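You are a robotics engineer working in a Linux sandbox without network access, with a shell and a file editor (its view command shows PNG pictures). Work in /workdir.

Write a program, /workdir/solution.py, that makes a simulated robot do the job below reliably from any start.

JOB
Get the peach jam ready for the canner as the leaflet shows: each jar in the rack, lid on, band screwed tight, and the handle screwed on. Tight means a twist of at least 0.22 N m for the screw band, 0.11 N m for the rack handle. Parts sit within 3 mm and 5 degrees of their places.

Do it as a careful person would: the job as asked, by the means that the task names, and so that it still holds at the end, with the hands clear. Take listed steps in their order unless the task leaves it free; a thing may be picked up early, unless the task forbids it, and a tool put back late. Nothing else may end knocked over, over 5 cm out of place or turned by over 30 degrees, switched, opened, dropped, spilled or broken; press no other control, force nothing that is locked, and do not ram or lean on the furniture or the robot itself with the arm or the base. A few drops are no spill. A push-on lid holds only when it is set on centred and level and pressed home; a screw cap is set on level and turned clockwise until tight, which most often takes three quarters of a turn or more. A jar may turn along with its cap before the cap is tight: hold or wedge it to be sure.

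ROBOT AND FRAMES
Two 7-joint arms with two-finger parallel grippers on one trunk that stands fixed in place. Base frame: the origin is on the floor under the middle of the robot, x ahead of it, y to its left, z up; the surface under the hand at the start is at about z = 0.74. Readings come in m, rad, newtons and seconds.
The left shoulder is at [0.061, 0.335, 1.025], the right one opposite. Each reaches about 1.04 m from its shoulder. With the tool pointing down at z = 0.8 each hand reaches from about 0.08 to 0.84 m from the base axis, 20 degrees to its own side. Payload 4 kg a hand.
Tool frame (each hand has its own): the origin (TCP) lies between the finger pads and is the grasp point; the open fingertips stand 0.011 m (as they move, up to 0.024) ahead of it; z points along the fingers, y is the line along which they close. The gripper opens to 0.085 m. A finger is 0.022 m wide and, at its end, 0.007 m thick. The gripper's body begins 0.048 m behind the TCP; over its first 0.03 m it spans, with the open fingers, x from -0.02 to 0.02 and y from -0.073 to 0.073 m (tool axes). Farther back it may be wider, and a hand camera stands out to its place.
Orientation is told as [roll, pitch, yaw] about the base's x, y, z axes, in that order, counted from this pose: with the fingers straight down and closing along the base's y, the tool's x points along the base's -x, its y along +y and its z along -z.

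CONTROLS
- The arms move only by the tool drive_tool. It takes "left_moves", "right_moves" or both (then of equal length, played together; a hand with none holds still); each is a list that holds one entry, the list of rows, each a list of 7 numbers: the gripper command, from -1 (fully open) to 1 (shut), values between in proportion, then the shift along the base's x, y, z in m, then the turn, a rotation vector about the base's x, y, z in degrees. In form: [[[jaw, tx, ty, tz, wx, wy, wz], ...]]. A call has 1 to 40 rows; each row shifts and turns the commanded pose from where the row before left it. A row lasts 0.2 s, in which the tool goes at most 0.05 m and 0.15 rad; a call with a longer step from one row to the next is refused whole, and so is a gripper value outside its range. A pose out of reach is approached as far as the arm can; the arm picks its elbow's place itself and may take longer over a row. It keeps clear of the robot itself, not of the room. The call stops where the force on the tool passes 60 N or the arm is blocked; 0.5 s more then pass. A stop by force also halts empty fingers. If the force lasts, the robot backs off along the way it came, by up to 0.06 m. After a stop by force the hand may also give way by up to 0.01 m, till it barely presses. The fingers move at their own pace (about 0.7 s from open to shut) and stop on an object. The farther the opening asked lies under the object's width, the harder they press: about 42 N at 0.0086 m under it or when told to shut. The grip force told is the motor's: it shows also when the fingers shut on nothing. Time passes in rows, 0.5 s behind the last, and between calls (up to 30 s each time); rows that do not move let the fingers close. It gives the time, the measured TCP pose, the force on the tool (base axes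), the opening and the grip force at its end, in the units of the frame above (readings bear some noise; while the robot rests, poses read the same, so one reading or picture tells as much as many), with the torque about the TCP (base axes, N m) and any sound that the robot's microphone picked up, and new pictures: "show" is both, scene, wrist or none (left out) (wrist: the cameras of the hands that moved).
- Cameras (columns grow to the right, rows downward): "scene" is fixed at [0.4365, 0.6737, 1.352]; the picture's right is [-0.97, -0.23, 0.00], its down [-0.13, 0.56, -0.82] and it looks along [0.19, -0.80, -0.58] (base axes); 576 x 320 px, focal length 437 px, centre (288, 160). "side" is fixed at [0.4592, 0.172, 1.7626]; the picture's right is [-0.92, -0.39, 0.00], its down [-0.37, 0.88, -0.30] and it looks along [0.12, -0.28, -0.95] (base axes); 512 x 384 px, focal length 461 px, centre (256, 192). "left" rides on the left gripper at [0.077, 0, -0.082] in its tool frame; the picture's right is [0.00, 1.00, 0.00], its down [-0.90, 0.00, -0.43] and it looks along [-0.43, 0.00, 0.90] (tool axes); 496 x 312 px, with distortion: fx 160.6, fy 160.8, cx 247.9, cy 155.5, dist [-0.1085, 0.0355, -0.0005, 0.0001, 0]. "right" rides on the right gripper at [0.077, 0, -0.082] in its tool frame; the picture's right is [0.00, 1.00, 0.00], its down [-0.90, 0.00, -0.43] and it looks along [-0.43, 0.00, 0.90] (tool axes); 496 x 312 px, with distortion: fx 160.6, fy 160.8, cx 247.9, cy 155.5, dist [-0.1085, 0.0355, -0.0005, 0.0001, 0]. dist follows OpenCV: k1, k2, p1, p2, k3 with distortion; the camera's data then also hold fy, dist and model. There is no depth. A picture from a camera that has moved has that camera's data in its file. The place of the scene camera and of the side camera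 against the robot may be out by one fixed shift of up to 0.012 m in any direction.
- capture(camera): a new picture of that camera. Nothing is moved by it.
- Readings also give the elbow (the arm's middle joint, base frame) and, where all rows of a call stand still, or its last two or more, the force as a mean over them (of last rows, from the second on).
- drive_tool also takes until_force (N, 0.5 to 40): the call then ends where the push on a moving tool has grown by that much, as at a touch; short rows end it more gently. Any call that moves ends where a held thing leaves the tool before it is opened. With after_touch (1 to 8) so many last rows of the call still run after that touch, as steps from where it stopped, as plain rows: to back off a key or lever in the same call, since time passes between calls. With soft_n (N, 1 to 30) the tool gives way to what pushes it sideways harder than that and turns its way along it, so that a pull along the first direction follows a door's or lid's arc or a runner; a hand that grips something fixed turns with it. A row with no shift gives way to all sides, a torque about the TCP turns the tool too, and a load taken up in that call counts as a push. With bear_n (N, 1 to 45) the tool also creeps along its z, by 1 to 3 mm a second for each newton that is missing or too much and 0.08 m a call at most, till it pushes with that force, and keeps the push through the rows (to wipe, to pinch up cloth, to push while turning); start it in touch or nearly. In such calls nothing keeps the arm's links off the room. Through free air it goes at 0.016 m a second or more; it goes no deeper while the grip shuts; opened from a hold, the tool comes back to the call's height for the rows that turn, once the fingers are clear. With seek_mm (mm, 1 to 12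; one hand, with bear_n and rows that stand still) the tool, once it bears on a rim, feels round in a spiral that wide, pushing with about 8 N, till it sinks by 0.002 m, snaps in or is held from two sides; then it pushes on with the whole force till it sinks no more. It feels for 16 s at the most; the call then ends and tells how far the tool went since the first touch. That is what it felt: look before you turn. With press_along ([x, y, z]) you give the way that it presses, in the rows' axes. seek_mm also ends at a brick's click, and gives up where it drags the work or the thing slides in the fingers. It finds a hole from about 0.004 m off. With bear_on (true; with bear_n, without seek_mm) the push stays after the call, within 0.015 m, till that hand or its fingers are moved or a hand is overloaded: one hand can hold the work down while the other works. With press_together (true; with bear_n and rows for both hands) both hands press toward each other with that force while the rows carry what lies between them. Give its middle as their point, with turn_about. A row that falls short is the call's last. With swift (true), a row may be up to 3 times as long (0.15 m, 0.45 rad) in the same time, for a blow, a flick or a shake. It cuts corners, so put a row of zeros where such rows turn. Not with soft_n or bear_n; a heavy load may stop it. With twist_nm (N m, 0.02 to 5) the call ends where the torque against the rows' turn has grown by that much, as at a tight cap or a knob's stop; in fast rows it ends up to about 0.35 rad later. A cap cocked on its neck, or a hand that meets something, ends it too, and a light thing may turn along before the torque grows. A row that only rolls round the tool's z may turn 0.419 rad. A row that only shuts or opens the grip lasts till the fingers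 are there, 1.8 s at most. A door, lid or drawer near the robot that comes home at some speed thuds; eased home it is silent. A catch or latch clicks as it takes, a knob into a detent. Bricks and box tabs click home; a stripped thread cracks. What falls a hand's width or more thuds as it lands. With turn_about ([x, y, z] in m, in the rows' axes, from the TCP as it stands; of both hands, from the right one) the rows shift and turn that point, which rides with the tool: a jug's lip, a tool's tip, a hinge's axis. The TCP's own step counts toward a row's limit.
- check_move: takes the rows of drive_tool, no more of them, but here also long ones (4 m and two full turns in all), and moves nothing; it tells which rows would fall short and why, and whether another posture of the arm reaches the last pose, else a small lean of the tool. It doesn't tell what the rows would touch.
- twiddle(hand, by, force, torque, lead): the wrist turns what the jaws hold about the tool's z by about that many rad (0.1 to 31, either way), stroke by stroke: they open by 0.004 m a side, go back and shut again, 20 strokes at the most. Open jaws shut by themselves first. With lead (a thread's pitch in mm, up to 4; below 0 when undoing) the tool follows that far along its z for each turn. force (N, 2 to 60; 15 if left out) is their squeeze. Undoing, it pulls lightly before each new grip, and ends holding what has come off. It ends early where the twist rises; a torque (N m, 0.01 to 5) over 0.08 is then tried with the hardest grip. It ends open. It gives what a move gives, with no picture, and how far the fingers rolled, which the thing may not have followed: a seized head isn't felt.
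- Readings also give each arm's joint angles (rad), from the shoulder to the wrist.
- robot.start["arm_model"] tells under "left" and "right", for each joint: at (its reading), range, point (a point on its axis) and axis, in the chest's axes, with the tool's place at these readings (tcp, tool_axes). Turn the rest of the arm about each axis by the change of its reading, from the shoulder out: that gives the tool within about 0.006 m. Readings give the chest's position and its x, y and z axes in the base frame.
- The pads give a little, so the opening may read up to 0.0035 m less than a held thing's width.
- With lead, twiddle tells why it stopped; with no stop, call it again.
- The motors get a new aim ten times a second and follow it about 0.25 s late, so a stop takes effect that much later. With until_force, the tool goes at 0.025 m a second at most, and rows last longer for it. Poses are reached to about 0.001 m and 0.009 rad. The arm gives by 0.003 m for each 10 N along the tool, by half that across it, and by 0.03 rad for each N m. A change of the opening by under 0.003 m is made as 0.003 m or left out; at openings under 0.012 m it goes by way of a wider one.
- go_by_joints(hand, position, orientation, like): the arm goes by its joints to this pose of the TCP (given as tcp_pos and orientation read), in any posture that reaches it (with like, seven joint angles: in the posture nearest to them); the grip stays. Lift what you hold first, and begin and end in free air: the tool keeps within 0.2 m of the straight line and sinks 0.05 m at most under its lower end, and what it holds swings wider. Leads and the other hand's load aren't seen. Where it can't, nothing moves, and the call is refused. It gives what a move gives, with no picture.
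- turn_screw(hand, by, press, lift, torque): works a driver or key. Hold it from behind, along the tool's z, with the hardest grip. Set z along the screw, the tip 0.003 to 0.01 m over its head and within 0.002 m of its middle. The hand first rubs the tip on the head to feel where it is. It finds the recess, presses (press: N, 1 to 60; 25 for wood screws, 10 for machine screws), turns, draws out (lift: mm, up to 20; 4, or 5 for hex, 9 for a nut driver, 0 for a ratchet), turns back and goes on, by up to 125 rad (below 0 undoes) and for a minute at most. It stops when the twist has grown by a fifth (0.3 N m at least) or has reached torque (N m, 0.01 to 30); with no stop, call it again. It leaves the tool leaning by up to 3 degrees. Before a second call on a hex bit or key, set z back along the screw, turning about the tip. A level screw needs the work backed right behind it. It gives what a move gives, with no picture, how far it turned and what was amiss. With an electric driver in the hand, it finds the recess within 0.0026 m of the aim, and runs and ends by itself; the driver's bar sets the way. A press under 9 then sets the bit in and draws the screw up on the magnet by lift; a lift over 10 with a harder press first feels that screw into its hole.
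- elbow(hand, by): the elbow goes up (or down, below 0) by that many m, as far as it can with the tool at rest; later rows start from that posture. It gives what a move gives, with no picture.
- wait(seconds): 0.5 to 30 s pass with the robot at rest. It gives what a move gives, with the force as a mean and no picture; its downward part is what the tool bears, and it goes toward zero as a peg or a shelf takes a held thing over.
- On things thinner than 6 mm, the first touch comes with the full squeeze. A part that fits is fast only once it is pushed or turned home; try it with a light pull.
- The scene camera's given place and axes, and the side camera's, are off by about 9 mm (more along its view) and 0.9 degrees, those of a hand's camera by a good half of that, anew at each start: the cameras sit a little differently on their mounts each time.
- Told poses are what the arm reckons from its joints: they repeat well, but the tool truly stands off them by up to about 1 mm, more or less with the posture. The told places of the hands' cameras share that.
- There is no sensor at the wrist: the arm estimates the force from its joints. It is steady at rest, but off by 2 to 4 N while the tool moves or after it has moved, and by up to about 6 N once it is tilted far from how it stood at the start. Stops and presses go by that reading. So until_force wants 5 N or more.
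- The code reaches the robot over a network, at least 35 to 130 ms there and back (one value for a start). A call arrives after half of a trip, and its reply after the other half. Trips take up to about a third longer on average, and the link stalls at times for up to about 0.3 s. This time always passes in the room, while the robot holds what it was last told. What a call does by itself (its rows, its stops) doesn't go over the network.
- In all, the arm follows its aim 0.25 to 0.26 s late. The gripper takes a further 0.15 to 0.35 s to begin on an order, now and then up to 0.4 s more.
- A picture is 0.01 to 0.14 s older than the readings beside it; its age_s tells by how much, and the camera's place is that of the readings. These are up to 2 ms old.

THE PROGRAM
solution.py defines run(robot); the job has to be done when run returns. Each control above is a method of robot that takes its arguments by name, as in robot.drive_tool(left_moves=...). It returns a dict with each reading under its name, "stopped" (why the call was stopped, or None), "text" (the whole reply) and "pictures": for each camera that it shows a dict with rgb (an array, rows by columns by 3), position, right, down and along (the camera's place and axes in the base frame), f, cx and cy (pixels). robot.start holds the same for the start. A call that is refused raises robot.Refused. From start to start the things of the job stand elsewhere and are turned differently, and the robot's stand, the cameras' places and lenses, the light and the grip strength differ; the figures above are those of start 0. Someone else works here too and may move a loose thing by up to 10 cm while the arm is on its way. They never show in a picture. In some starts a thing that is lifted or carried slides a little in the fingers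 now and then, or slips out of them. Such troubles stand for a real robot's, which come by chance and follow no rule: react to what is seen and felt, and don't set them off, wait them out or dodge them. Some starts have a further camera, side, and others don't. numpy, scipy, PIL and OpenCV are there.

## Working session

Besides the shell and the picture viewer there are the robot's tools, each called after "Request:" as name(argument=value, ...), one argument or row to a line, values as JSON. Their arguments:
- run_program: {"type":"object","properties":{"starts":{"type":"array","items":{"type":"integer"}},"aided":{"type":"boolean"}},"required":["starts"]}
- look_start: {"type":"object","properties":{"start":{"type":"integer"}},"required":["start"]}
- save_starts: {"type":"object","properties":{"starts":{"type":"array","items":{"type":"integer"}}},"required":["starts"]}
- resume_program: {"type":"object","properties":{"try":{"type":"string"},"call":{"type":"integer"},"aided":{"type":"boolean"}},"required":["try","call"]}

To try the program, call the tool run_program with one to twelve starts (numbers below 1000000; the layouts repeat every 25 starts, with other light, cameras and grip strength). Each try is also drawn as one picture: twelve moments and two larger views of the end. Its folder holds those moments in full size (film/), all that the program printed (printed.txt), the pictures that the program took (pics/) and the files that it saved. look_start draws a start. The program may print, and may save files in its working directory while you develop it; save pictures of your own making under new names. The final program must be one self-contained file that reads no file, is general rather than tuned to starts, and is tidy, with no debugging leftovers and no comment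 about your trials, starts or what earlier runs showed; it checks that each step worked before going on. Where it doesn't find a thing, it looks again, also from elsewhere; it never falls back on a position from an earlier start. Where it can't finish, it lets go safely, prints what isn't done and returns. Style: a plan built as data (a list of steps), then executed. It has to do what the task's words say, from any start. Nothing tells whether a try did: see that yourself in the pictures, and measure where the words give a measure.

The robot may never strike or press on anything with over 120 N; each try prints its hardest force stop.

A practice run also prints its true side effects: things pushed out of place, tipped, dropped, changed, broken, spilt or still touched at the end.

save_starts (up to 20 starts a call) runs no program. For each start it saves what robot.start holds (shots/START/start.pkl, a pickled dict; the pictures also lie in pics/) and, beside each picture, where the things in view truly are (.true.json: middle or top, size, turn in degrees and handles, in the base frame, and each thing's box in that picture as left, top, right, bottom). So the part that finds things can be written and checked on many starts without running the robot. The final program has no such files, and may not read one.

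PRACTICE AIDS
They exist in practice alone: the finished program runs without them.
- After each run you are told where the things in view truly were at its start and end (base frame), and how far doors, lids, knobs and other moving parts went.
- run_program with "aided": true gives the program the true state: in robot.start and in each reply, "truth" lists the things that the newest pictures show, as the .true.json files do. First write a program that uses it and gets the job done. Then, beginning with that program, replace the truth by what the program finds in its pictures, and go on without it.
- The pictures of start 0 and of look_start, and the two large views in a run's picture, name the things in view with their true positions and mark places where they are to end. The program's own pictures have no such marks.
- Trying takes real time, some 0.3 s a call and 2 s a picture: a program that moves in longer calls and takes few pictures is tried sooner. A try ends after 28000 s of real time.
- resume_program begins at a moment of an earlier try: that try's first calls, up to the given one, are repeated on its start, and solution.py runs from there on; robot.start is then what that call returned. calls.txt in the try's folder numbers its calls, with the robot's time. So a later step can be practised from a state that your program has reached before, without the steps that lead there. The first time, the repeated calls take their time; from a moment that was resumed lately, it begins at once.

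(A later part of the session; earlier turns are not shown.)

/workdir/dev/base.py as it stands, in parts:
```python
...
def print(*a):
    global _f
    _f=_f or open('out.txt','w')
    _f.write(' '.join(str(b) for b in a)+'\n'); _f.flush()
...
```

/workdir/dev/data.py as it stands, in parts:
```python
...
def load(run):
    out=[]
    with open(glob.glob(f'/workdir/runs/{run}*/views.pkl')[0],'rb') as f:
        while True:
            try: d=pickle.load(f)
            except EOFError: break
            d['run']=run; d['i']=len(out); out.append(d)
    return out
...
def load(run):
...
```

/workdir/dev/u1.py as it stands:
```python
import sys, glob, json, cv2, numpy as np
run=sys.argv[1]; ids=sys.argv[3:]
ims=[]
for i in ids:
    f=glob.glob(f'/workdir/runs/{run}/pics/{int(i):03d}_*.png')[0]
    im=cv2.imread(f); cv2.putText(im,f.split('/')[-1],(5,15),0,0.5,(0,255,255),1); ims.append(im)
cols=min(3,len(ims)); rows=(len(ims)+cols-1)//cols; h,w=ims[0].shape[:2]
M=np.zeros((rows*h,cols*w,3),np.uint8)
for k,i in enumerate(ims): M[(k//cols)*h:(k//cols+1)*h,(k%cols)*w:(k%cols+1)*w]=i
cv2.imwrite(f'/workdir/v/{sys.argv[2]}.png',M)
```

Request:
run_program(
  starts=[230,231,232,233,234,235,236,237,238,239],
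)

```text
start 230: the program ran to its end; ended at 1111 s after 607 calls; force stops 0; side effects: none; picture: runs/054_start230/film.png
truly, at the start (base frame, m): small canning rack middle [0.599, -0.017, 0.757], turned -91.0 degrees; little peach jam jar middle [0.591, 0.249, 0.775], turned -88.0 degrees; flat canning lid middle [0.487, -0.222, 0.763], turned -90.0 degrees; little peach jam jar middle [0.594, 0.159, 0.775], turned -88.0 degrees; flat canning lid middle [0.487, -0.3, 0.763], turned -90.0 degrees; little peach jam jar middle [0.5, 0.246, 0.775], turned -88.0 degrees; flat canning lid middle [0.565, -0.222, 0.763], turned -90.0 degrees; little peach jam jar middle [0.503, 0.155, 0.775], turned -88.0 degrees; flat canning lid middle [0.565, -0.3, 0.763], turned -90.0 degrees; screw band middle [0.448, -0.475, 0.747], turned 1.0 degrees; screw band middle [0.565, -0.378, 0.755], turned -90.0 degrees; screw band middle [0.643, -0.222, 0.755], turned -90.0 degrees; screw band middle [0.643, -0.3, 0.755], turned -90.0 degrees; rack handle middle [0.71, -0.364, 0.757], turned 18.0 degrees; blue enamel jar tray middle [0.547, 0.202, 0.745], turned -88.0 degrees; lid drying board middle [0.565, -0.3, 0.753], turned -90.0 degrees
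truly, at the end (base frame, m): small canning rack middle [0.603, -0.015, 0.757], turned -91.0 degrees; little peach jam jar middle [0.647, 0.026, 0.78], turned -172.0 degrees; flat canning lid middle [0.644, -0.058, 0.811], turned 158.0 degrees; little peach jam jar middle [0.644, -0.058, 0.78], turned -151.0 degrees; flat canning lid middle [0.646, 0.027, 0.811], turned 116.0 degrees; little peach jam jar middle [0.563, 0.028, 0.78], turned 158.0 degrees; flat canning lid middle [0.563, 0.028, 0.811], turned 154.0 degrees; little peach jam jar middle [0.561, -0.055, 0.78], turned 154.0 degrees; flat canning lid middle [0.56, -0.056, 0.811], turned 151.0 degrees; screw band middle [0.647, 0.026, 0.807], turned 61.0 degrees; screw band middle [0.644, -0.058, 0.807], turned -26.0 degrees; screw band middle [0.561, -0.055, 0.807], turned -33.0 degrees; screw band middle [0.563, 0.028, 0.807], turned -2.0 degrees; rack handle middle [0.603, -0.015, 0.818], turned 128.0 degrees; lid drying board middle [0.565, -0.3, 0.753], turned -90.0 degrees; pill dish middle [0.27, 0.68, 0.81], turned 0.0 degrees
The jars are ready for the canner.

start 231: the program ran to its end; ended at 1163 s after 635 calls; force stops 0; side effects: none; picture: runs/054_start231/film.png
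truly, at the start (base frame, m): small canning rack middle [0.719, 0.029, 0.757], turned -87.0 degrees; little peach jam jar middle [0.696, 0.292, 0.775], turned -93.0 degrees; flat canning lid middle [0.587, -0.172, 0.763], turned -90.0 degrees; little peach jam jar middle [0.691, 0.201, 0.775], turned -93.0 degrees; flat canning lid middle [0.587, -0.25, 0.763], turned -90.0 degrees; little peach jam jar middle [0.606, 0.297, 0.775], turned -93.0 degrees; flat canning lid middle [0.665, -0.172, 0.763], turned -90.0 degrees; little peach jam jar middle [0.6, 0.207, 0.775], turned -93.0 degrees; flat canning lid middle [0.665, -0.25, 0.763], turned -90.0 degrees; screw band middle [0.51, -0.287, 0.747], turned 114.0 degrees; screw band middle [0.739, -0.34, 0.755], turned -116.0 degrees; screw band middle [0.743, -0.172, 0.755], turned -90.0 degrees; screw band middle [0.743, -0.25, 0.755], turned -90.0 degrees; rack handle middle [0.888, -0.328, 0.753], turned 144.0 degrees; blue enamel jar tray middle [0.648, 0.249, 0.745], turned -93.0 degrees; lid drying board middle [0.665, -0.25, 0.753], turned -90.0 degrees
truly, at the end (base frame, m): small canning rack middle [0.689, 0.03, 0.757], turned -92.0 degrees; little peach jam jar middle [0.733, 0.07, 0.78], turned 162.0 degrees; flat canning lid middle [0.733, 0.07, 0.811], turned 146.0 degrees; little peach jam jar middle [0.73, -0.013, 0.78], turned 164.0 degrees; flat canning lid middle [0.73, -0.013, 0.811], turned 147.0 degrees; little peach jam jar middle [0.65, 0.074, 0.78], turned 123.0 degrees; flat canning lid middle [0.647, -0.01, 0.811], turned 146.0 degrees; little peach jam jar middle [0.646, -0.01, 0.78], turned 93.0 degrees; flat canning lid middle [0.649, 0.074, 0.811], turned 146.0 degrees;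 screw band middle [0.733, 0.07, 0.807], turned 162.0 degrees; screw band middle [0.73, -0.013, 0.807], turned -23.0 degrees; screw band middle [0.65, 0.074, 0.807], turned -39.0 degrees; screw band middle [0.646, -0.01, 0.807], turned -19.0 degrees; rack handle middle [0.689, 0.03, 0.818], turned -166.0 degrees; water bottle middle [0.65, 0.71, 0.906], turned 90.0 degrees; pill dish middle [0.37, 0.73, 0.81], turned 0.0 degrees
The jars are ready for the canner.

start 232: the program ran to its end; ended at 1305 s after 701 calls; force stops 0; side effects: none; picture: runs/054_start232/film.png
truly, at the start (base frame, m): small canning rack middle [0.623, 0.023, 0.757], turned -95.0 degrees; little peach jam jar middle [0.6, 0.295, 0.775], turned -90.0 degrees; flat canning lid middle [0.487, -0.172, 0.763], turned -90.0 degrees; little peach jam jar middle [0.6, 0.205, 0.775], turned -90.0 degrees; flat canning lid middle [0.487, -0.25, 0.763], turned -90.0 degrees; little peach jam jar middle [0.51, 0.295, 0.775], turned -90.0 degrees; flat canning lid middle [0.565, -0.172, 0.763], turned -90.0 degrees; little peach jam jar middle [0.51, 0.205, 0.775], turned -90.0 degrees; flat canning lid middle [0.565, -0.25, 0.763], turned -90.0 degrees; screw band middle [0.665, -0.408, 0.747], turned -77.0 degrees; screw band middle [0.545, -0.341, 0.755], turned -72.0 degrees; screw band middle [0.643, -0.172, 0.755], turned -90.0 degrees; screw band middle [0.643, -0.25, 0.755], turned -90.0 degrees; rack handle middle [0.711, -0.272, 0.758], turned 46.0 degrees; blue enamel jar tray middle [0.555, 0.25, 0.745], turned -90.0 degrees; lid drying board middle [0.565, -0.25, 0.753], turned -90.0 degrees
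truly, at the end (base frame, m): small canning rack middle [0.626, 0.024, 0.757], turned -95.0 degrees; little peach jam jar middle [0.672, 0.062, 0.78], turned 148.0 degrees; flat canning lid middle [0.666, -0.022, 0.811], turned 167.0 degrees; little peach jam jar middle [0.665, -0.022, 0.78], turned -155.0 degrees; flat canning lid middle [0.672, 0.062, 0.811], turned 166.0 degrees; little peach jam jar middle [0.589, 0.069, 0.78], turned 149.0 degrees; flat canning lid middle [0.581, -0.015, 0.811], turned 158.0 degrees; little peach jam jar middle [0.582, -0.014, 0.78], turned 159.0 degrees; flat canning lid middle [0.589, 0.069, 0.811], turned 143.0 degrees; screw band middle [0.582, -0.014, 0.807], turned -14.0 degrees; screw band middle [0.672, 0.062, 0.807], turned -59.0 degrees; screw band middle [0.589, 0.069, 0.807], turned -40.0 degrees; screw band middle [0.665, -0.022, 0.807], turned -33.0 degrees; rack handle middle [0.626, 0.024, 0.818], turned 143.0 degrees; blue enamel jar tray middle [0.555, 0.25, 0.745], turned -90.0 degrees; lid drying board middle [0.565, -0.25, 0.753], turned -90.0 degrees
Trouble in 'screw the handle on': the handle has slipped from the right hand.
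Trouble in 'screw the handle on': go_by_joints was refused: it found no way there; nothing moved.
The jars are ready for the canner.

start 233: the program ran to its end; ended at 1201 s after 649 calls; force stops 0; side effects: none; picture: runs/054_start233/film.png
truly, at the start (base frame, m): small canning rack middle [0.672, 0.112, 0.757], turned -93.0 degrees; little peach jam jar middle [0.65, 0.395, 0.775], turned -90.0 degrees; flat canning lid middle [0.537, -0.072, 0.763], turned -90.0 degrees; little peach jam jar middle [0.65, 0.305, 0.775], turned -90.0 degrees; flat canning lid middle [0.537, -0.15, 0.763], turned -90.0 degrees; little peach jam jar middle [0.56, 0.395, 0.775], turned -90.0 degrees; flat canning lid middle [0.615, -0.072, 0.763], turned -90.0 degrees; little peach jam jar middle [0.56, 0.305, 0.775], turned -90.0 degrees; flat canning lid middle [0.615, -0.15, 0.763], turned -90.0 degrees; screw band middle [0.493, -0.306, 0.747], turned -175.0 degrees; screw band middle [0.781, -0.258, 0.747], turned 159.0 degrees; screw band middle [0.693, -0.072, 0.755], turned -90.0 degrees; screw band middle [0.693, -0.15, 0.755], turned -90.0 degrees; rack handle middle [0.616, -0.246, 0.758], turned -112.0 degrees; lid drying board middle [0.615, -0.15, 0.753], turned -90.0 degrees; blue enamel jar tray middle [0.605, 0.35, 0.745], turned -90.0 degrees
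truly, at the end (base frame, m): small canning rack middle [0.598, 0.121, 0.757], turned -94.0 degrees; little peach jam jar middle [0.644, 0.16, 0.78], turned -175.0 degrees; flat canning lid middle [0.643, 0.159, 0.811], turned 157.0 degrees; little peach jam jar middle [0.638, 0.076, 0.78], turned 144.0 degrees; flat canning lid middle [0.638, 0.076, 0.811], turned 141.0 degrees; little peach jam jar middle [0.56, 0.166, 0.78], turned 150.0 degrees; flat canning lid middle [0.56, 0.165, 0.811], turned 88.0 degrees; little peach jam jar middle [0.554, 0.082, 0.78], turned 154.0 degrees; flat canning lid middle [0.555, 0.082, 0.811], turned 155.0 degrees; screw band middle [0.644, 0.16, 0.807], turned -12.0 degrees; screw band middle [0.554, 0.082, 0.807], turned -140.0 degrees; screw band middle [0.56, 0.166, 0.807], turned -15.0 degrees; screw band middle [0.638, 0.076, 0.807], turned -41.0 degrees; rack handle middle [0.598, 0.121, 0.818], turned 175.0 degrees; blue enamel jar tray middle [0.605, 0.35, 0.745], turned -90.0 degrees; water bottle middle [0.6, 0.81, 0.906], turned 90.0 degrees
Trouble in 'check the left hand's camera': the views of the rack do not agree.
Trouble in 'screw the handle on': the handle has slipped from the right hand.
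The jars are ready for the canner.

start 234: the program ran to its end; ended at 1165 s after 629 calls; force stops 0; side effects: none; picture: runs/054_start234/film.png
truly, at the start (base frame, m): small canning rack middle [0.698, 0.113, 0.757], turned -90.0 degrees; little peach jam jar middle [0.683, 0.399, 0.775], turned -81.0 degrees; flat canning lid middle [0.602, -0.066, 0.763], turned -92.0 degrees; little peach jam jar middle [0.697, 0.309, 0.775], turned -81.0 degrees; flat canning lid middle [0.599, -0.144, 0.763], turned -92.0 degrees; little peach jam jar middle [0.593, 0.386, 0.775], turned -81.0 degrees; flat canning lid middle [0.68, -0.069, 0.763], turned -92.0 degrees; little peach jam jar middle [0.607, 0.296, 0.775], turned -81.0 degrees; flat canning lid middle [0.677, -0.147, 0.763], turned -92.0 degrees; screw band middle [0.664, -0.319, 0.747], turned -103.0 degrees; screw band middle [0.674, -0.225, 0.755], turned -92.0 degrees; screw band middle [0.758, -0.072, 0.755], turned -92.0 degrees; screw band middle [0.755, -0.15, 0.755], turned -92.0 degrees; rack handle middle [0.758, -0.268, 0.758], turned -102.0 degrees; blue enamel jar tray middle [0.645, 0.348, 0.745], turned -81.0 degrees; lid drying board middle [0.677, -0.147, 0.753], turned -92.0 degrees
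truly, at the end (base frame, m): small canning rack middle [0.667, 0.113, 0.757], turned -89.0 degrees; little peach jam jar middle [0.709, 0.156, 0.78], turned 160.0 degrees; flat canning lid middle [0.71, 0.071, 0.811], turned 150.0 degrees; little peach jam jar middle [0.71, 0.071, 0.78], turned 112.0 degrees; flat canning lid middle [0.709, 0.155, 0.811], turned 170.0 degrees; little peach jam jar middle [0.625, 0.153, 0.78], turned 163.0 degrees; flat canning lid middle [0.626, 0.07, 0.811], turned 80.0 degrees; little peach jam jar middle [0.626, 0.07, 0.78], turned 133.0 degrees; flat canning lid middle [0.625, 0.154, 0.811], turned 151.0 degrees; screw band middle [0.709, 0.156, 0.807], turned 52.0 degrees; screw band middle [0.71, 0.071, 0.807], turned 25.0 degrees; screw band middle [0.626, 0.07, 0.807], turned -35.0 degrees; screw band middle [0.625, 0.153, 0.807], turned -36.0 degrees; rack handle middle [0.667, 0.113, 0.818], turned 127.0 degrees; blue enamel jar tray middle [0.645, 0.348, 0.745], turned -81.0 degrees; water bottle middle [0.65, 0.81, 0.906], turned 90.0 degrees
The jars are ready for the canner.

start 235: the program ran to its end; ended at 1181 s after 629 calls; force stops 0; side effects: none; picture: runs/054_start235/film.png
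truly, at the start (base frame, m): small canning rack middle [0.704, 0.167, 0.757], turned -87.0 degrees; little peach jam jar middle [0.7, 0.445, 0.775], turned -90.0 degrees; flat canning lid middle [0.6, -0.023, 0.763], turned -92.0 degrees; little peach jam jar middle [0.7, 0.355, 0.775], turned -90.0 degrees; flat canning lid middle [0.597, -0.101, 0.763], turned -92.0 degrees; little peach jam jar middle [0.61, 0.445, 0.775], turned -90.0 degrees; flat canning lid middle [0.678, -0.025, 0.763], turned -92.0 degrees; little peach jam jar middle [0.61, 0.355, 0.775], turned -90.0 degrees; flat canning lid middle [0.675, -0.103, 0.763], turned -92.0 degrees; screw band middle [0.503, -0.211, 0.747], turned -156.0 degrees; screw band middle [0.746, -0.177, 0.755], turned -177.0 degrees; screw band middle [0.756, -0.028, 0.755], turned -92.0 degrees; screw band middle [0.753, -0.106, 0.755], turned -92.0 degrees; rack handle middle [0.814, -0.187, 0.757], turned -136.0 degrees; lid drying board middle [0.675, -0.103, 0.753], turned -92.0 degrees; blue enamel jar tray middle [0.655, 0.4, 0.745], turned -90.0 degrees
truly, at the end (base frame, m): small canning rack middle [0.679, 0.166, 0.757], turned -87.0 degrees; little peach jam jar middle [0.718, 0.21, 0.78], turned 155.0 degrees; flat canning lid middle [0.724, 0.126, 0.811], turned 147.0 degrees; little peach jam jar middle [0.724, 0.126, 0.78], turned 130.0 degrees; flat canning lid middle [0.718, 0.21, 0.811], turned -176.0 degrees; little peach jam jar middle [0.635, 0.204, 0.78], turned 153.0 degrees; flat canning lid middle [0.64, 0.121, 0.811], turned 148.0 degrees; little peach jam jar middle [0.64, 0.121, 0.78], turned 160.0 degrees; flat canning lid middle [0.635, 0.204, 0.811], turned 150.0 degrees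; screw band middle [0.718, 0.21, 0.807], turned -90.0 degrees; screw band middle [0.724, 0.126, 0.807], turned -123.0 degrees; screw band middle [0.64, 0.121, 0.807], turned -39.0 degrees; screw band middle [0.635, 0.204, 0.807], turned 14.0 degrees; rack handle middle [0.679, 0.166, 0.818], turned 136.0 degrees; blue enamel jar tray middle [0.655, 0.4, 0.745], turned -90.0 degrees
The jars are ready for the canner.

start 236: the program ran to its end; ended at 1267 s after 695 calls; force stops 0; side effects: none; picture: runs/054_start236/film.png
truly, at the start (base frame, m): small canning rack middle [0.716, 0.145, 0.757], turned -94.0 degrees; little peach jam jar middle [0.683, 0.449, 0.775], turned -85.0 degrees; flat canning lid middle [0.587, -0.022, 0.763], turned -90.0 degrees; little peach jam jar middle [0.691, 0.358, 0.775], turned -85.0 degrees; flat canning lid middle [0.587, -0.1, 0.763], turned -90.0 degrees; little peach jam jar middle [0.593, 0.441, 0.775], turned -85.0 degrees; flat canning lid middle [0.665, -0.022, 0.763], turned -90.0 degrees; little peach jam jar middle [0.601, 0.35, 0.775], turned -85.0 degrees; flat canning lid middle [0.665, -0.1, 0.763], turned -90.0 degrees; screw band middle [0.498, -0.169, 0.747], turned 68.0 degrees; screw band middle [0.665, -0.178, 0.755], turned -90.0 degrees; screw band middle [0.743, -0.022, 0.755], turned -90.0 degrees; screw band middle [0.743, -0.1, 0.755], turned -90.0 degrees; rack handle middle [0.742, -0.199, 0.757], turned -126.0 degrees; lid drying board middle [0.665, -0.1, 0.753], turned -90.0 degrees; blue enamel jar tray middle [0.642, 0.4, 0.745], turned -85.0 degrees
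truly, at the end (base frame, m): small canning rack middle [0.681, 0.142, 0.757], turned -93.0 degrees; little peach jam jar middle [0.726, 0.181, 0.78], turned 153.0 degrees; flat canning lid middle [0.726, 0.181, 0.811], turned 147.0 degrees; little peach jam jar middle [0.721, 0.096, 0.78], turned 89.0 degrees; flat canning lid middle [0.721, 0.096, 0.811], turned 143.0 degrees; little peach jam jar middle [0.642, 0.185, 0.78], turned 152.0 degrees; flat canning lid middle [0.642, 0.185, 0.811], turned 147.0 degrees; little peach jam jar middle [0.638, 0.102, 0.78], turned 133.0 degrees; flat canning lid middle [0.638, 0.102, 0.811], turned 148.0 degrees; screw band middle [0.726, 0.181, 0.807], turned 120.0 degrees; screw band middle [0.721, 0.096, 0.807], turned 0.0 degrees; screw band middle [0.642, 0.185, 0.807], turned -37.0 degrees; screw band middle [0.638, 0.102, 0.807], turned -36.0 degrees; rack handle middle [0.681, 0.142, 0.818], turned -177.0 degrees; blue enamel jar tray middle [0.642, 0.4, 0.745], turned -85.0 degrees
Trouble in 'screw the handle on': the handle has slipped from the right hand.
The jars are ready for the canner.

start 237: the program ran to its end; ended at 1239 s after 716 calls; force stops 0; side effects: none; picture: runs/054_start237/film.png
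truly, at the start (base frame, m): small canning rack middle [0.646, -0.017, 0.757], turned -87.0 degrees; little peach jam jar middle [0.65, 0.245, 0.775], turned -90.0 degrees; flat canning lid middle [0.537, -0.222, 0.763], turned -90.0 degrees; little peach jam jar middle [0.65, 0.155, 0.775], turned -90.0 degrees; flat canning lid middle [0.537, -0.3, 0.763], turned -90.0 degrees; little peach jam jar middle [0.56, 0.245, 0.775], turned -90.0 degrees; flat canning lid middle [0.615, -0.222, 0.763], turned -90.0 degrees; little peach jam jar middle [0.56, 0.155, 0.775], turned -90.0 degrees; flat canning lid middle [0.615, -0.3, 0.763], turned -90.0 degrees; screw band middle [0.526, -0.484, 0.747], turned 79.0 degrees; screw band middle [0.782, -0.342, 0.747], turned 24.0 degrees; screw band middle [0.693, -0.222, 0.755], turned -90.0 degrees; screw band middle [0.693, -0.3, 0.755], turned -90.0 degrees; rack handle middle [0.602, -0.406, 0.761], turned -104.0 degrees; blue enamel jar tray middle [0.605, 0.2, 0.745], turned -90.0 degrees; lid drying board middle [0.615, -0.3, 0.753], turned -90.0 degrees
truly, at the end (base frame, m): small canning rack middle [0.633, -0.014, 0.757], turned -89.0 degrees; little peach jam jar middle [0.676, 0.029, 0.78], turned -159.0 degrees; flat canning lid middle [0.677, -0.056, 0.811], turned 156.0 degrees; little peach jam jar middle [0.677, -0.056, 0.78], turned 156.0 degrees; flat canning lid middle [0.675, 0.029, 0.811], turned 157.0 degrees; little peach jam jar middle [0.592, 0.027, 0.78], turned 149.0 degrees; flat canning lid middle [0.591, 0.027, 0.811], turned 147.0 degrees; little peach jam jar middle [0.592, -0.056, 0.78], turned 150.0 degrees; flat canning lid middle [0.592, -0.056, 0.811], turned 148.0 degrees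; screw band middle [0.676, 0.029, 0.807], turned 143.0 degrees; screw band middle [0.592, -0.056, 0.807], turned 78.0 degrees; screw band middle [0.677, -0.056, 0.807], turned -29.0 degrees; screw band middle [0.592, 0.027, 0.807], turned -6.0 degrees; rack handle middle [0.633, -0.014, 0.818], turned 175.0 degrees; lid middle [0.6, 0.66, 1.01], turned 90.0 degrees; water bottle middle [0.6, 0.66, 0.906], turned 90.0 degrees
The jars are ready for the canner.

start 238: the program ran to its end; ended at 1232 s after 724 calls; force stops 0; side effects: none; picture: runs/054_start238/film.png
truly, at the start (base frame, m): small canning rack middle [0.695, 0.015, 0.757], turned -90.0 degrees; little peach jam jar middle [0.691, 0.295, 0.775], turned -85.0 degrees; flat canning lid middle [0.587, -0.172, 0.763], turned -90.0 degrees; little peach jam jar middle [0.699, 0.205, 0.775], turned -85.0 degrees; flat canning lid middle [0.587, -0.25, 0.763], turned -90.0 degrees; little peach jam jar middle [0.601, 0.288, 0.775], turned -85.0 degrees; flat canning lid middle [0.665, -0.172, 0.763], turned -90.0 degrees; little peach jam jar middle [0.608, 0.197, 0.775], turned -85.0 degrees; flat canning lid middle [0.665, -0.25, 0.763], turned -90.0 degrees; screw band middle [0.596, -0.421, 0.747], turned 176.0 degrees; screw band middle [0.72, -0.323, 0.755], turned -173.0 degrees; screw band middle [0.74, -0.172, 0.755], turned -91.0 degrees; screw band middle [0.743, -0.25, 0.755], turned -90.0 degrees; rack handle middle [0.809, -0.13, 0.757], turned 145.0 degrees; blue enamel jar tray middle [0.65, 0.246, 0.745], turned -85.0 degrees; lid drying board middle [0.665, -0.25, 0.753], turned -90.0 degrees
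truly, at the end (base frame, m): small canning rack middle [0.663, 0.017, 0.757], turned -87.0 degrees; little peach jam jar middle [0.703, 0.06, 0.78], turned 103.0 degrees; flat canning lid middle [0.703, 0.059, 0.811], turned 147.0 degrees; little peach jam jar middle [0.708, -0.022, 0.78], turned 160.0 degrees; flat canning lid middle [0.707, -0.023, 0.811], turned 153.0 degrees; little peach jam jar middle [0.62, 0.056, 0.78], turned 127.0 degrees; flat canning lid middle [0.624, -0.027, 0.811], turned 152.0 degrees; little peach jam jar middle [0.624, -0.027, 0.78], turned 158.0 degrees; flat canning lid middle [0.62, 0.056, 0.811], turned 131.0 degrees; screw band middle [0.703, 0.06, 0.807], turned -128.0 degrees; screw band middle [0.708, -0.022, 0.807], turned -115.0 degrees; screw band middle [0.62, 0.056, 0.807], turned -35.0 degrees; screw band middle [0.624, -0.027, 0.807], turned -15.0 degrees; rack handle middle [0.663, 0.017, 0.818], turned 108.0 degrees; pill dish middle [0.37, 0.73, 0.81], turned 0.0 degrees; blue enamel jar tray middle [0.65, 0.246, 0.745], turned -85.0 degrees
The jars are ready for the canner.

start 239: the program ran to its end; ended at 1161 s after 623 calls; force stops 0; side effects: none; picture: runs/054_start239/film.png
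truly, at the start (base frame, m): small canning rack middle [0.697, 0.127, 0.757], turned -86.0 degrees; little peach jam jar middle [0.7, 0.395, 0.775], turned -90.0 degrees; flat canning lid middle [0.587, -0.072, 0.763], turned -90.0 degrees; little peach jam jar middle [0.7, 0.305, 0.775], turned -90.0 degrees; flat canning lid middle [0.587, -0.15, 0.763], turned -90.0 degrees; little peach jam jar middle [0.61, 0.395, 0.775], turned -90.0 degrees; flat canning lid middle [0.665, -0.072, 0.763], turned -90.0 degrees; little peach jam jar middle [0.61, 0.305, 0.775], turned -90.0 degrees; flat canning lid middle [0.665, -0.15, 0.763], turned -90.0 degrees; screw band middle [0.505, -0.243, 0.747], turned 86.0 degrees; screw band middle [0.665, -0.228, 0.755], turned -90.0 degrees; screw band middle [0.743, -0.072, 0.755], turned -90.0 degrees; screw band middle [0.747, -0.16, 0.755], turned -157.0 degrees; rack handle middle [0.82, -0.249, 0.753], turned -9.0 degrees; lid drying board middle [0.665, -0.15, 0.753], turned -90.0 degrees; blue enamel jar tray middle [0.655, 0.35, 0.745], turned -90.0 degrees
truly, at the end (base frame, m): small canning rack middle [0.667, 0.126, 0.757], turned -84.0 degrees; little peach jam jar middle [0.706, 0.171, 0.78], turned 154.0 degrees; flat canning lid middle [0.714, 0.088, 0.811], turned 150.0 degrees; little peach jam jar middle [0.714, 0.088, 0.78], turned 92.0 degrees; flat canning lid middle [0.706, 0.171, 0.811], turned 173.0 degrees; little peach jam jar middle [0.622, 0.162, 0.78], turned 153.0 degrees; flat canning lid middle [0.631, 0.08, 0.811], turned -111.0 degrees; little peach jam jar middle [0.631, 0.08, 0.78], turned 119.0 degrees; flat canning lid middle [0.622, 0.162, 0.811], turned 152.0 degrees; screw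 band middle [0.706, 0.171, 0.807], turned 144.0 degrees; screw band middle [0.714, 0.088, 0.807], turned -34.0 degrees; screw band middle [0.622, 0.162, 0.807], turned -32.0 degrees; screw band middle [0.631, 0.08, 0.807], turned -104.0 degrees; rack handle middle [0.667, 0.126, 0.818], turned 173.0 degrees; blue enamel jar tray middle [0.655, 0.35, 0.745], turned -90.0 degrees; lid drying board middle [0.665, -0.15, 0.753], turned -90.0 degrees
The jars are ready for the canner.
```

```bash
cd /workdir; grep -c "handle has slipped" runs/0{39,45,51,54}*/printed.txt | grep -v ":0"; cat > dev/u5.py <<'E'
import sys, glob, json, numpy as np
run=sys.argv[1]; n=int(sys.argv[2])
P=[(f.split('/')[-1][:-5], json.load(open(f))) for f in sorted(glob.glob(f'/workdir/runs/{run}/pics/*.json')) if not f.endswith('true.json')]
print(run, ' '.join('%s(%.2f,%.2f,%.2f)'%(n_[:5],*j['position']) for n_,j in P[-n:]))
E
for s in 232 233 236; do python3 dev/u5.py 054_start$s 20; tail -n 75 runs/054_start$s/calls.txt | awk '{printf "%s:%s%s ", $1, int($2), substr($4,1,1)}'; echo; done
```

```text
runs/039_start201/printed.txt:3
runs/039_start203/printed.txt:1
runs/054_start232/printed.txt:1
runs/054_start233/printed.txt:1
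runs/054_start236/printed.txt:1
054_start232 603_l(0.57,0.07,0.98) 630_l(0.65,0.06,0.98) 656_l(0.60,0.02,1.02) 659_r(0.54,-0.31,0.94) 672_l(0.64,0.08,1.06) 674_l(0.59,0.28,1.05) 676_l(0.70,0.24,1.06) 680_r(0.59,-0.28,1.05) 682_r(0.70,-0.24,1.06) 684_r(0.60,-0.25,1.06) 686_r(0.61,0.02,1.02) 688_r(0.55,-0.24,0.94) 699_r(0.55,-0.31,0.94) 732_l(0.64,0.09,1.06) 734_l(0.58,0.30,1.05) 736_l(0.70,0.23,1.06) 739_r(0.59,-0.26,1.05) 742_r(0.70,-0.25,1.06) 744_r(0.60,-0.24,1.05) 747_l(0.61,0.02,1.02)
626:1064c 627:1065d 628:1066c 629:1069d 630:1069c 631:1076d 632:1077c 633:1079d 634:1080c 635:1085d 636:1086d 637:1088d 638:1089d 639:1090d 640:1092d 641:1095d 642:1096d 643:1097d 644:1100d 645:1100c 646:1104d 647:1105d 648:1105d 649:1106d 650:1107d 651:1109d 652:1110d 653:1111d 654:1118d 655:1119d 656:1120d 657:1123d 658:1125d 659:1125d 660:1126d 661:1127d 662:1128d 663:1130d 664:1132d 665:1133d 666:1134d 667:1140d 668:1141d 669:1142d 670:1143d 671:1145d 672:1146d 673:1162g 674:1163d 675:1166d 676:1166c 677:1169d 678:1169c 679:1171d 680:1171c 681:1174d 682:1177d 683:1177c 684:1179d 685:1179c 686:1182d 687:1182c 688:1189d 689:1193d 690:1193c 691:1195d 692:1196d 693:1198d 694:1233t 695:1280t 696:1297t 697:1298d 698:1299d 699:1300d 700:1304d 
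054_start233 485_r(0.61,0.05,0.98) 487_r(0.63,0.09,0.94) 514_r(0.54,0.00,0.93) 516_r(0.60,-0.24,0.94) 529_r(0.55,-0.23,0.94) 533_l(0.62,0.08,0.98) 559_l(0.53,0.08,0.98) 587_l(0.54,0.16,0.98) 612_l(0.62,0.16,0.98) 638_l(0.58,0.12,1.02) 641_r(0.56,-0.23,0.94) 654_l(0.64,0.08,1.06) 656_l(0.59,0.28,1.05) 658_l(0.70,0.24,1.06) 661_r(0.59,-0.28,1.05) 663_r(0.70,-0.24,1.06) 665_r(0.63,-0.15,1.06) 668_r(0.58,0.12,1.02) 670_r(0.57,-0.23,0.94) 692_l(0.58,0.12,1.02)
575:975d 576:976d 577:977d 578:978d 579:980d 580:980d 581:985d 582:989d 583:993d 584:993c 585:997d 586:1000d 587:1000c 588:1003d 589:1004d 590:1004d 591:1006d 592:1008d 593:1009d 594:1010d 595:1011d 596:1012d 597:1013d 598:1017d 599:1020d 600:1020c 601:1022d 602:1022c 603:1024d 604:1024c 605:1027d 606:1030d 607:1030c 608:1032d 609:1032c 610:1035d 611:1035c 612:1043d 613:1043c 614:1046d 615:1046c 616:1049d 617:1050d 618:1051d 619:1051d 620:1053d 621:1055d 622:1056d 623:1063d 624:1064d 625:1067d 626:1069d 627:1069d 628:1070d 629:1071d 630:1072d 631:1074d 632:1075d 633:1077d 634:1078d 635:1083d 636:1087d 637:1087c 638:1089d 639:1090d 640:1090d 641:1091d 642:1093d 643:1129t 644:1176t 645:1193t 646:1194d 647:1195d 648:1196d 649:1201d 
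054_start236 502_r(0.70,0.11,0.98) 505_l(0.72,0.09,0.94) 530_l(0.60,0.04,0.93) 534_r(0.71,-0.21,0.94) 546_r(0.60,-0.18,0.94) 549_l(0.70,0.10,0.98) 577_l(0.62,0.10,0.98) 609_l(0.62,0.19,0.98) 645_l(0.71,0.18,0.98) 683_l(0.66,0.14,1.02) 686_r(0.60,-0.18,0.94) 698_l(0.65,0.08,1.06) 700_l(0.59,0.28,1.05) 702_l(0.70,0.24,1.06) 706_r(0.59,-0.28,1.05) 708_r(0.70,-0.24,1.06) 710_r(0.66,-0.10,1.06) 712_r(0.66,0.14,1.02) 714_r(0.60,-0.18,0.94) 741_l(0.66,0.14,1.02)
621:1025d 622:1026d 623:1028d 624:1029d 625:1034d 626:1038d 627:1042d 628:1042c 629:1045d 630:1049d 631:1049c 632:1052d 633:1053d 634:1055d 635:1056d 636:1057d 637:1058d 638:1059d 639:1060d 640:1061d 641:1064d 642:1068d 643:1068c 644:1070d 645:1070c 646:1072d 647:1072c 648:1074d 649:1078d 650:1078c 651:1079d 652:1079c 653:1083d 654:1083c 655:1091d 656:1091c 657:1095d 658:1095c 659:1098d 660:1099d 661:1099d 662:1100d 663:1101d 664:1102d 665:1104d 666:1105d 667:1107d 668:1114d 669:1116d 670:1116d 671:1117d 672:1120d 673:1122d 674:1123d 675:1125d 676:1126d 677:1128d 678:1129d 679:1135d 680:1136d 681:1137d 682:1143d 683:1146d 684:1146c 685:1148d 686:1149d 687:1150d 688:1152d 689:1187t 690:1233t 691:1260t 692:1261d 693:1263d 694:1264d 695:1267d 
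```

View /workdir/runs/054_start232/film.png

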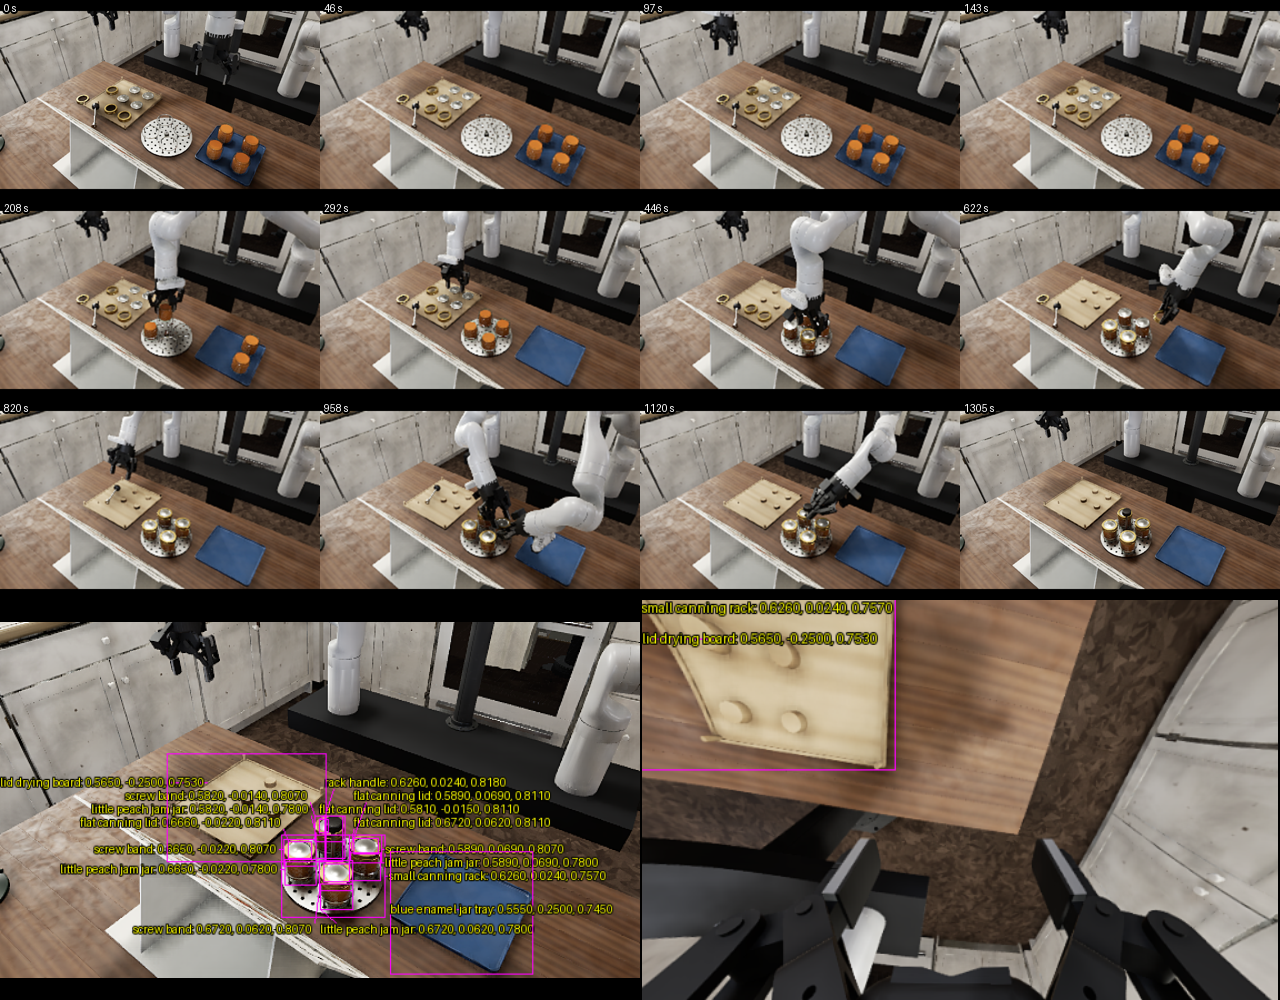

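```bash
cd /workdir && python3 dev/u1.py 054_start232 a1 659 688 699 && python3 dev/u1.py 054_start233 a2 641 670 692 && python3 dev/u1.py 054_start236 a3 686 714 741 && python3 -c "
import cv2,numpy as np
M=np.vstack([cv2.imread(f'/workdir/v/a{k}.png') for k in (1,2,3)]); cv2.imwrite('/workdir/v/a.png',M)"; grep -n "capture\|go_by" runs/054_start232/calls.txt | awk '$1+0>595' | cut -d: -f2 | tr '\n' ';'; sed -n '606,626p' runs/054_start232/calls.txt | tr '\n' ';'
```

```text
603 1023.9 s capture;606 1031.7 s capture;619 1053.5 s capture;621 1055.9 s capture;623 1057.8 s capture;626 1064.1 s capture;628 1066.0 s capture;630 1069.5 s capture;632 1077.0 s capture;634 1080.0 s capture;645 1100.9 s capture;673 1162.3 s go_by_joints;676 1166.8 s capture;678 1169.1 s capture;680 1171.2 s capture;683 1177.3 s capture;685 1179.2 s capture;687 1182.7 s capture;690 1193.0 s capture;606 1031.7 s capture;607 1034.9 s drive_tool;608 1035.7 s drive_tool;609 1036.5 s drive_tool;610 1037.3 s drive_tool;611 1039.3 s drive_tool;612 1040.7 s drive_tool;613 1041.7 s drive_tool;614 1045.2 s drive_tool;615 1046.0 s drive_tool;616 1047.5 s drive_tool;617 1050.1 s drive_tool;618 1053.5 s drive_tool;619 1053.5 s capture;620 1055.8 s drive_tool;621 1055.9 s capture;622 1057.7 s drive_tool;623 1057.8 s capture;624 1060.6 s drive_tool;625 1064.0 s drive_tool;626 1064.1 s capture;
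```

View /workdir/v/a.png

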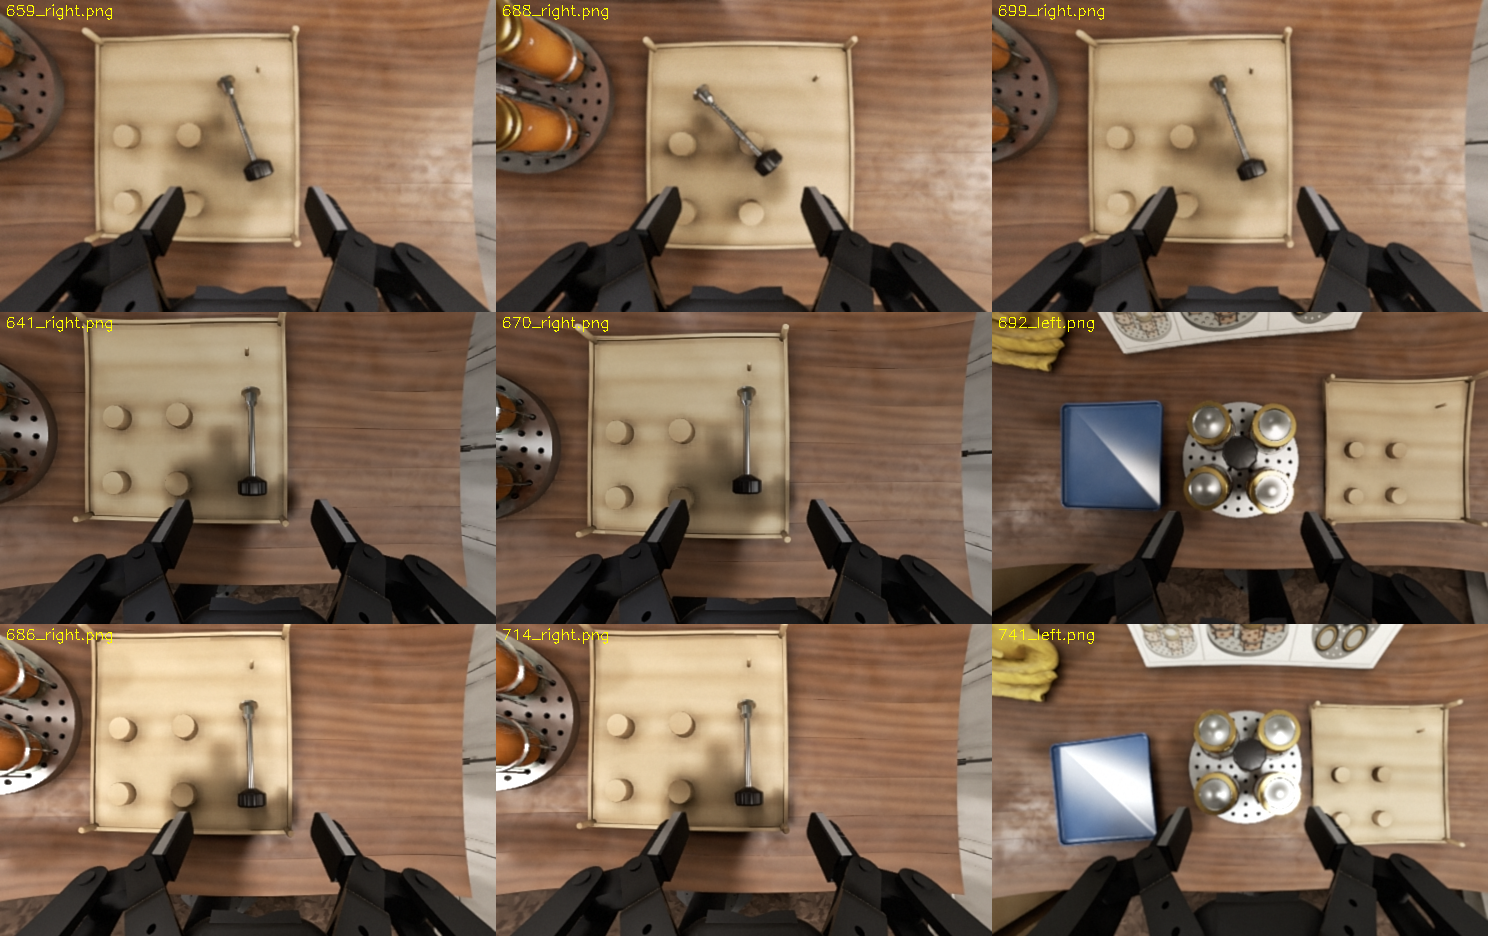

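```bash
cd /workdir && cat > solution.py <<'E'
import numpy as np
def run(robot):
    s = robot.start
    for side in ('left', 'right'): print(side, s.get(side + '_tcp_pos'), s.get(side + '_orientation'), s.get(side + '_joint angles'), s.get(side + '_elbow'))
    for k, (pos, yaw) in enumerate((([0.47, -0.48, 1.06], -170.0),) * 3 + (([0.5, -0.4, 1.1], -170.0), ([0.55, -0.55, 1.1], -170.0))):
        try:
            r = robot.go_by_joints(hand='right', position=pos, orientation=[0.0, 0.0, float(np.radians(yaw))], like=[-0.35, 0.4, 0.0, 1.65, 0.0, 1.1, 0.5])
            print(k, 'ok', r['time_s'], r['right_joint angles']); break
        except robot.Refused as e:
            print(k, e)
E
```

```text
(no output)
```

Request:
resume_program(
  try="054_start232",
  call=668,
)

```text
start 232: the program ran to its end; ended at 1153 s after 2 calls; force stops 0; side effects: none; picture: runs/055_start232/film.png
truly, at the start (base frame, m): small canning rack middle [0.623, 0.023, 0.757], turned -95.0 degrees; little peach jam jar middle [0.6, 0.295, 0.775], turned -90.0 degrees; flat canning lid middle [0.487, -0.172, 0.763], turned -90.0 degrees; little peach jam jar middle [0.6, 0.205, 0.775], turned -90.0 degrees; flat canning lid middle [0.487, -0.25, 0.763], turned -90.0 degrees; little peach jam jar middle [0.51, 0.295, 0.775], turned -90.0 degrees; flat canning lid middle [0.565, -0.172, 0.763], turned -90.0 degrees; little peach jam jar middle [0.51, 0.205, 0.775], turned -90.0 degrees; flat canning lid middle [0.565, -0.25, 0.763], turned -90.0 degrees; screw band middle [0.665, -0.408, 0.747], turned -77.0 degrees; screw band middle [0.545, -0.341, 0.755], turned -72.0 degrees; screw band middle [0.643, -0.172, 0.755], turned -90.0 degrees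; screw band middle [0.643, -0.25, 0.755], turned -90.0 degrees; rack handle middle [0.711, -0.272, 0.758], turned 46.0 degrees; blue enamel jar tray middle [0.555, 0.25, 0.745], turned -90.0 degrees; lid drying board middle [0.565, -0.25, 0.753], turned -90.0 degrees
truly, at the end (base frame, m): small canning rack middle [0.626, 0.024, 0.757], turned -94.0 degrees; little peach jam jar middle [0.672, 0.062, 0.78], turned 148.0 degrees; flat canning lid middle [0.666, -0.022, 0.811], turned 168.0 degrees; little peach jam jar middle [0.665, -0.021, 0.78], turned -154.0 degrees; flat canning lid middle [0.672, 0.062, 0.811], turned 167.0 degrees; little peach jam jar middle [0.588, 0.068, 0.78], turned 149.0 degrees; flat canning lid middle [0.581, -0.015, 0.811], turned 158.0 degrees; little peach jam jar middle [0.582, -0.014, 0.78], turned 159.0 degrees; flat canning lid middle [0.588, 0.068, 0.811], turned 143.0 degrees; screw band middle [0.582, -0.014, 0.807], turned -14.0 degrees; screw band middle [0.672, 0.062, 0.807], turned -59.0 degrees; screw band middle [0.588, 0.068, 0.807], turned -40.0 degrees; screw band middle [0.665, -0.021, 0.807], turned -33.0 degrees; rack handle middle [0.626, 0.024, 0.821], turned 139.0 degrees; water bottle middle [0.55, 0.71, 0.906], turned 90.0 degrees; blue enamel jar tray middle [0.555, 0.25, 0.745], turned -90.0 degrees
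left [0.4702, 0.4801, 0.9604] [-0.003, 0.003, 2.97] [-0.134, 0.384, 0.305, 1.679, -0.127, 1.093, 0.648] [0.2169, 0.357, 1.4141]
right [0.4711, -0.4803, 1.06] [0.002, -0.002, -2.967] [0.48, 0.777, 1.707, 1.466, 2.363, -1.74, -1.852] [0.3309, -0.2031, 1.3212]
0 it found no way there; nothing moved
1 ok 1152.8 [-0.347, 0.304, 0.005, 1.449, 0.0, 1.386, 0.531]
```

```bash
cd /workdir && cp solution.py dev/u6.py && cp /tmp/final54.py solution.py && md5sum solution.py; grep -h "unfold" runs/0[34]*/out.txt | awk '{print}' | sort | uniq -c | sort -rn | cut -c1-130 | head -24
```

```text
c5c0ab84766888a0e00fc7c1e28a81b0  solution.py
     12      unfold left [-1.   0.6 -1.   1.6  0.5  1.2  0.1] -> [-0.4  0.4 -0.   1.7  0.   1.1  0.5]
      6      unfold left [-1.   0.6 -0.9  1.6  0.5  1.2  0.1] -> [-0.4  0.4 -0.   1.7  0.   1.1  0.5]
      5      unfold right [-1.   0.6 -1.   1.6  0.5  1.2  0.1] -> [-0.4  0.4 -0.   1.7  0.   1.1  0.5]
      4      unfold right [-1.   0.6 -1.1  1.6  0.6  1.2 -0. ] -> [-0.4  0.4 -0.   1.7  0.   1.1  0.5]
      3      unfold right [-1.1  0.7 -1.2  1.6  0.7  1.3 -0.1] -> [-0.4  0.4 -0.   1.7  0.   1.1  0.5]
      3      unfold right [-1.   0.6 -1.1  1.6  0.6  1.2  0. ] -> [-0.4  0.4 -0.   1.7  0.   1.1  0.5]
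      3      unfold right [-0.2  0.5 -0.9  1.4  0.4  1.4  2.5] -> [-0.4  0.4 -0.   1.7  0.   1.1  0.5]
      3      unfold right [-0.2  0.3 -0.8  1.5  0.2  1.4  2.5] -> [-0.4  0.4 -0.1  1.7  0.   1.1  0.5]
      3      unfold right [-0.1  0.5 -0.7  1.3  0.3  1.4  2.5] -> [-0.4  0.4 -0.   1.7  0.   1.1  0.5]
      3      unfold right [ 0.2  0.6  0.9  1.4 -0.5  1.4 -2.5] -> [-0.4  0.4 -0.   1.7  0.   1.1  0.5]
      3      unfold left [-1.   0.6 -1.   1.6  0.5  1.2  0. ] -> [-0.4  0.4 -0.   1.7  0.   1.1  0.5]
      3      unfold left [-0.1  0.3 -0.7  1.5  0.2  1.4  2.5] -> [-0.4  0.4 -0.   1.7  0.   1.1  0.5]
      3      unfold left [-0.   0.4 -0.8  1.4  0.2  1.5  2.4] -> [-0.4  0.4 -0.   1.7 -0.   1.1  0.5]
      2      unfold right [-1.   0.6 -1.   1.6  0.5  1.2  0. ] -> [-0.4  0.4 -0.   1.7  0.   1.1  0.5]
      2      unfold right [-0.9  0.7 -1.6  1.6  0.7  1.5  2.4] -> [-0.4  0.4 -0.   1.7  0.   1.1  0.5]
      2      unfold right [-0.8  0.6 -1.5  1.6  0.6  1.5  2.4] -> [-0.4  0.4 -0.   1.7  0.   1.1  0.5]
      2      unfold right [-0.7  0.6 -1.4  1.5  0.6  1.6  2.5] -> [-0.4  0.4 -0.   1.7  0.   1.1  0.5]
      2      unfold right [-0.6  0.6 -1.4  1.5  0.6  1.5  2.4] -> [-0.4  0.4 -0.   1.7  0.   1.1  0.5]
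      2      unfold right [-0.6  0.6 -1.1  1.5  0.5  1.4  2.6] -> [-0.4  0.4 -0.   1.7  0.   1.1  0.5]
      2      unfold right [-0.6  0.6 -1.   1.5  0.5  1.3  2.7] -> [-0.4  0.4 -0.   1.7  0.   1.1  0.5]
      2      unfold right [-0.6  0.5 -1.3  1.4  0.5  1.6  2.5] -> [-0.4  0.4 -0.   1.7  0.   1.1  0.5]
      2      unfold right [-0.4  0.6 -1.   1.6  0.5  1.3  2.4] -> [-0.4  0.4  0.   1.7 -0.   1.1  0.5]
      2      unfold right [-0.4  0.3 -1.1  1.5  0.3  1.5  2.5] -> [-0.4  0.4 -0.   1.7  0.   1.1  0.5]
      2      unfold right [-0.3  0.6 -0.9  1.5  0.4  1.3  2.5] -> [-0.4  0.4 -0.   1.7  0.   1.1  0.5]
```

```bash
cd /workdir && cmp solution.py runs/054_start239/solution.py && echo "identical to the tested file"; grep -nE "open\(|pickle|truth|np\.load|imread" solution.py; ls runs/054_start233/pics | grep "left.png" | sed -n 2,7p | tr '\n' ' '; python3 dev/u1.py 054_start233 a $(ls runs/054_start233/pics | grep "left.png" | sed -n 2,7p | cut -c1-3)
```

```text
identical to the tested file
010_left.png 013_left.png 015_left.png 018_left.png 020_left.png 023_left.png 
```

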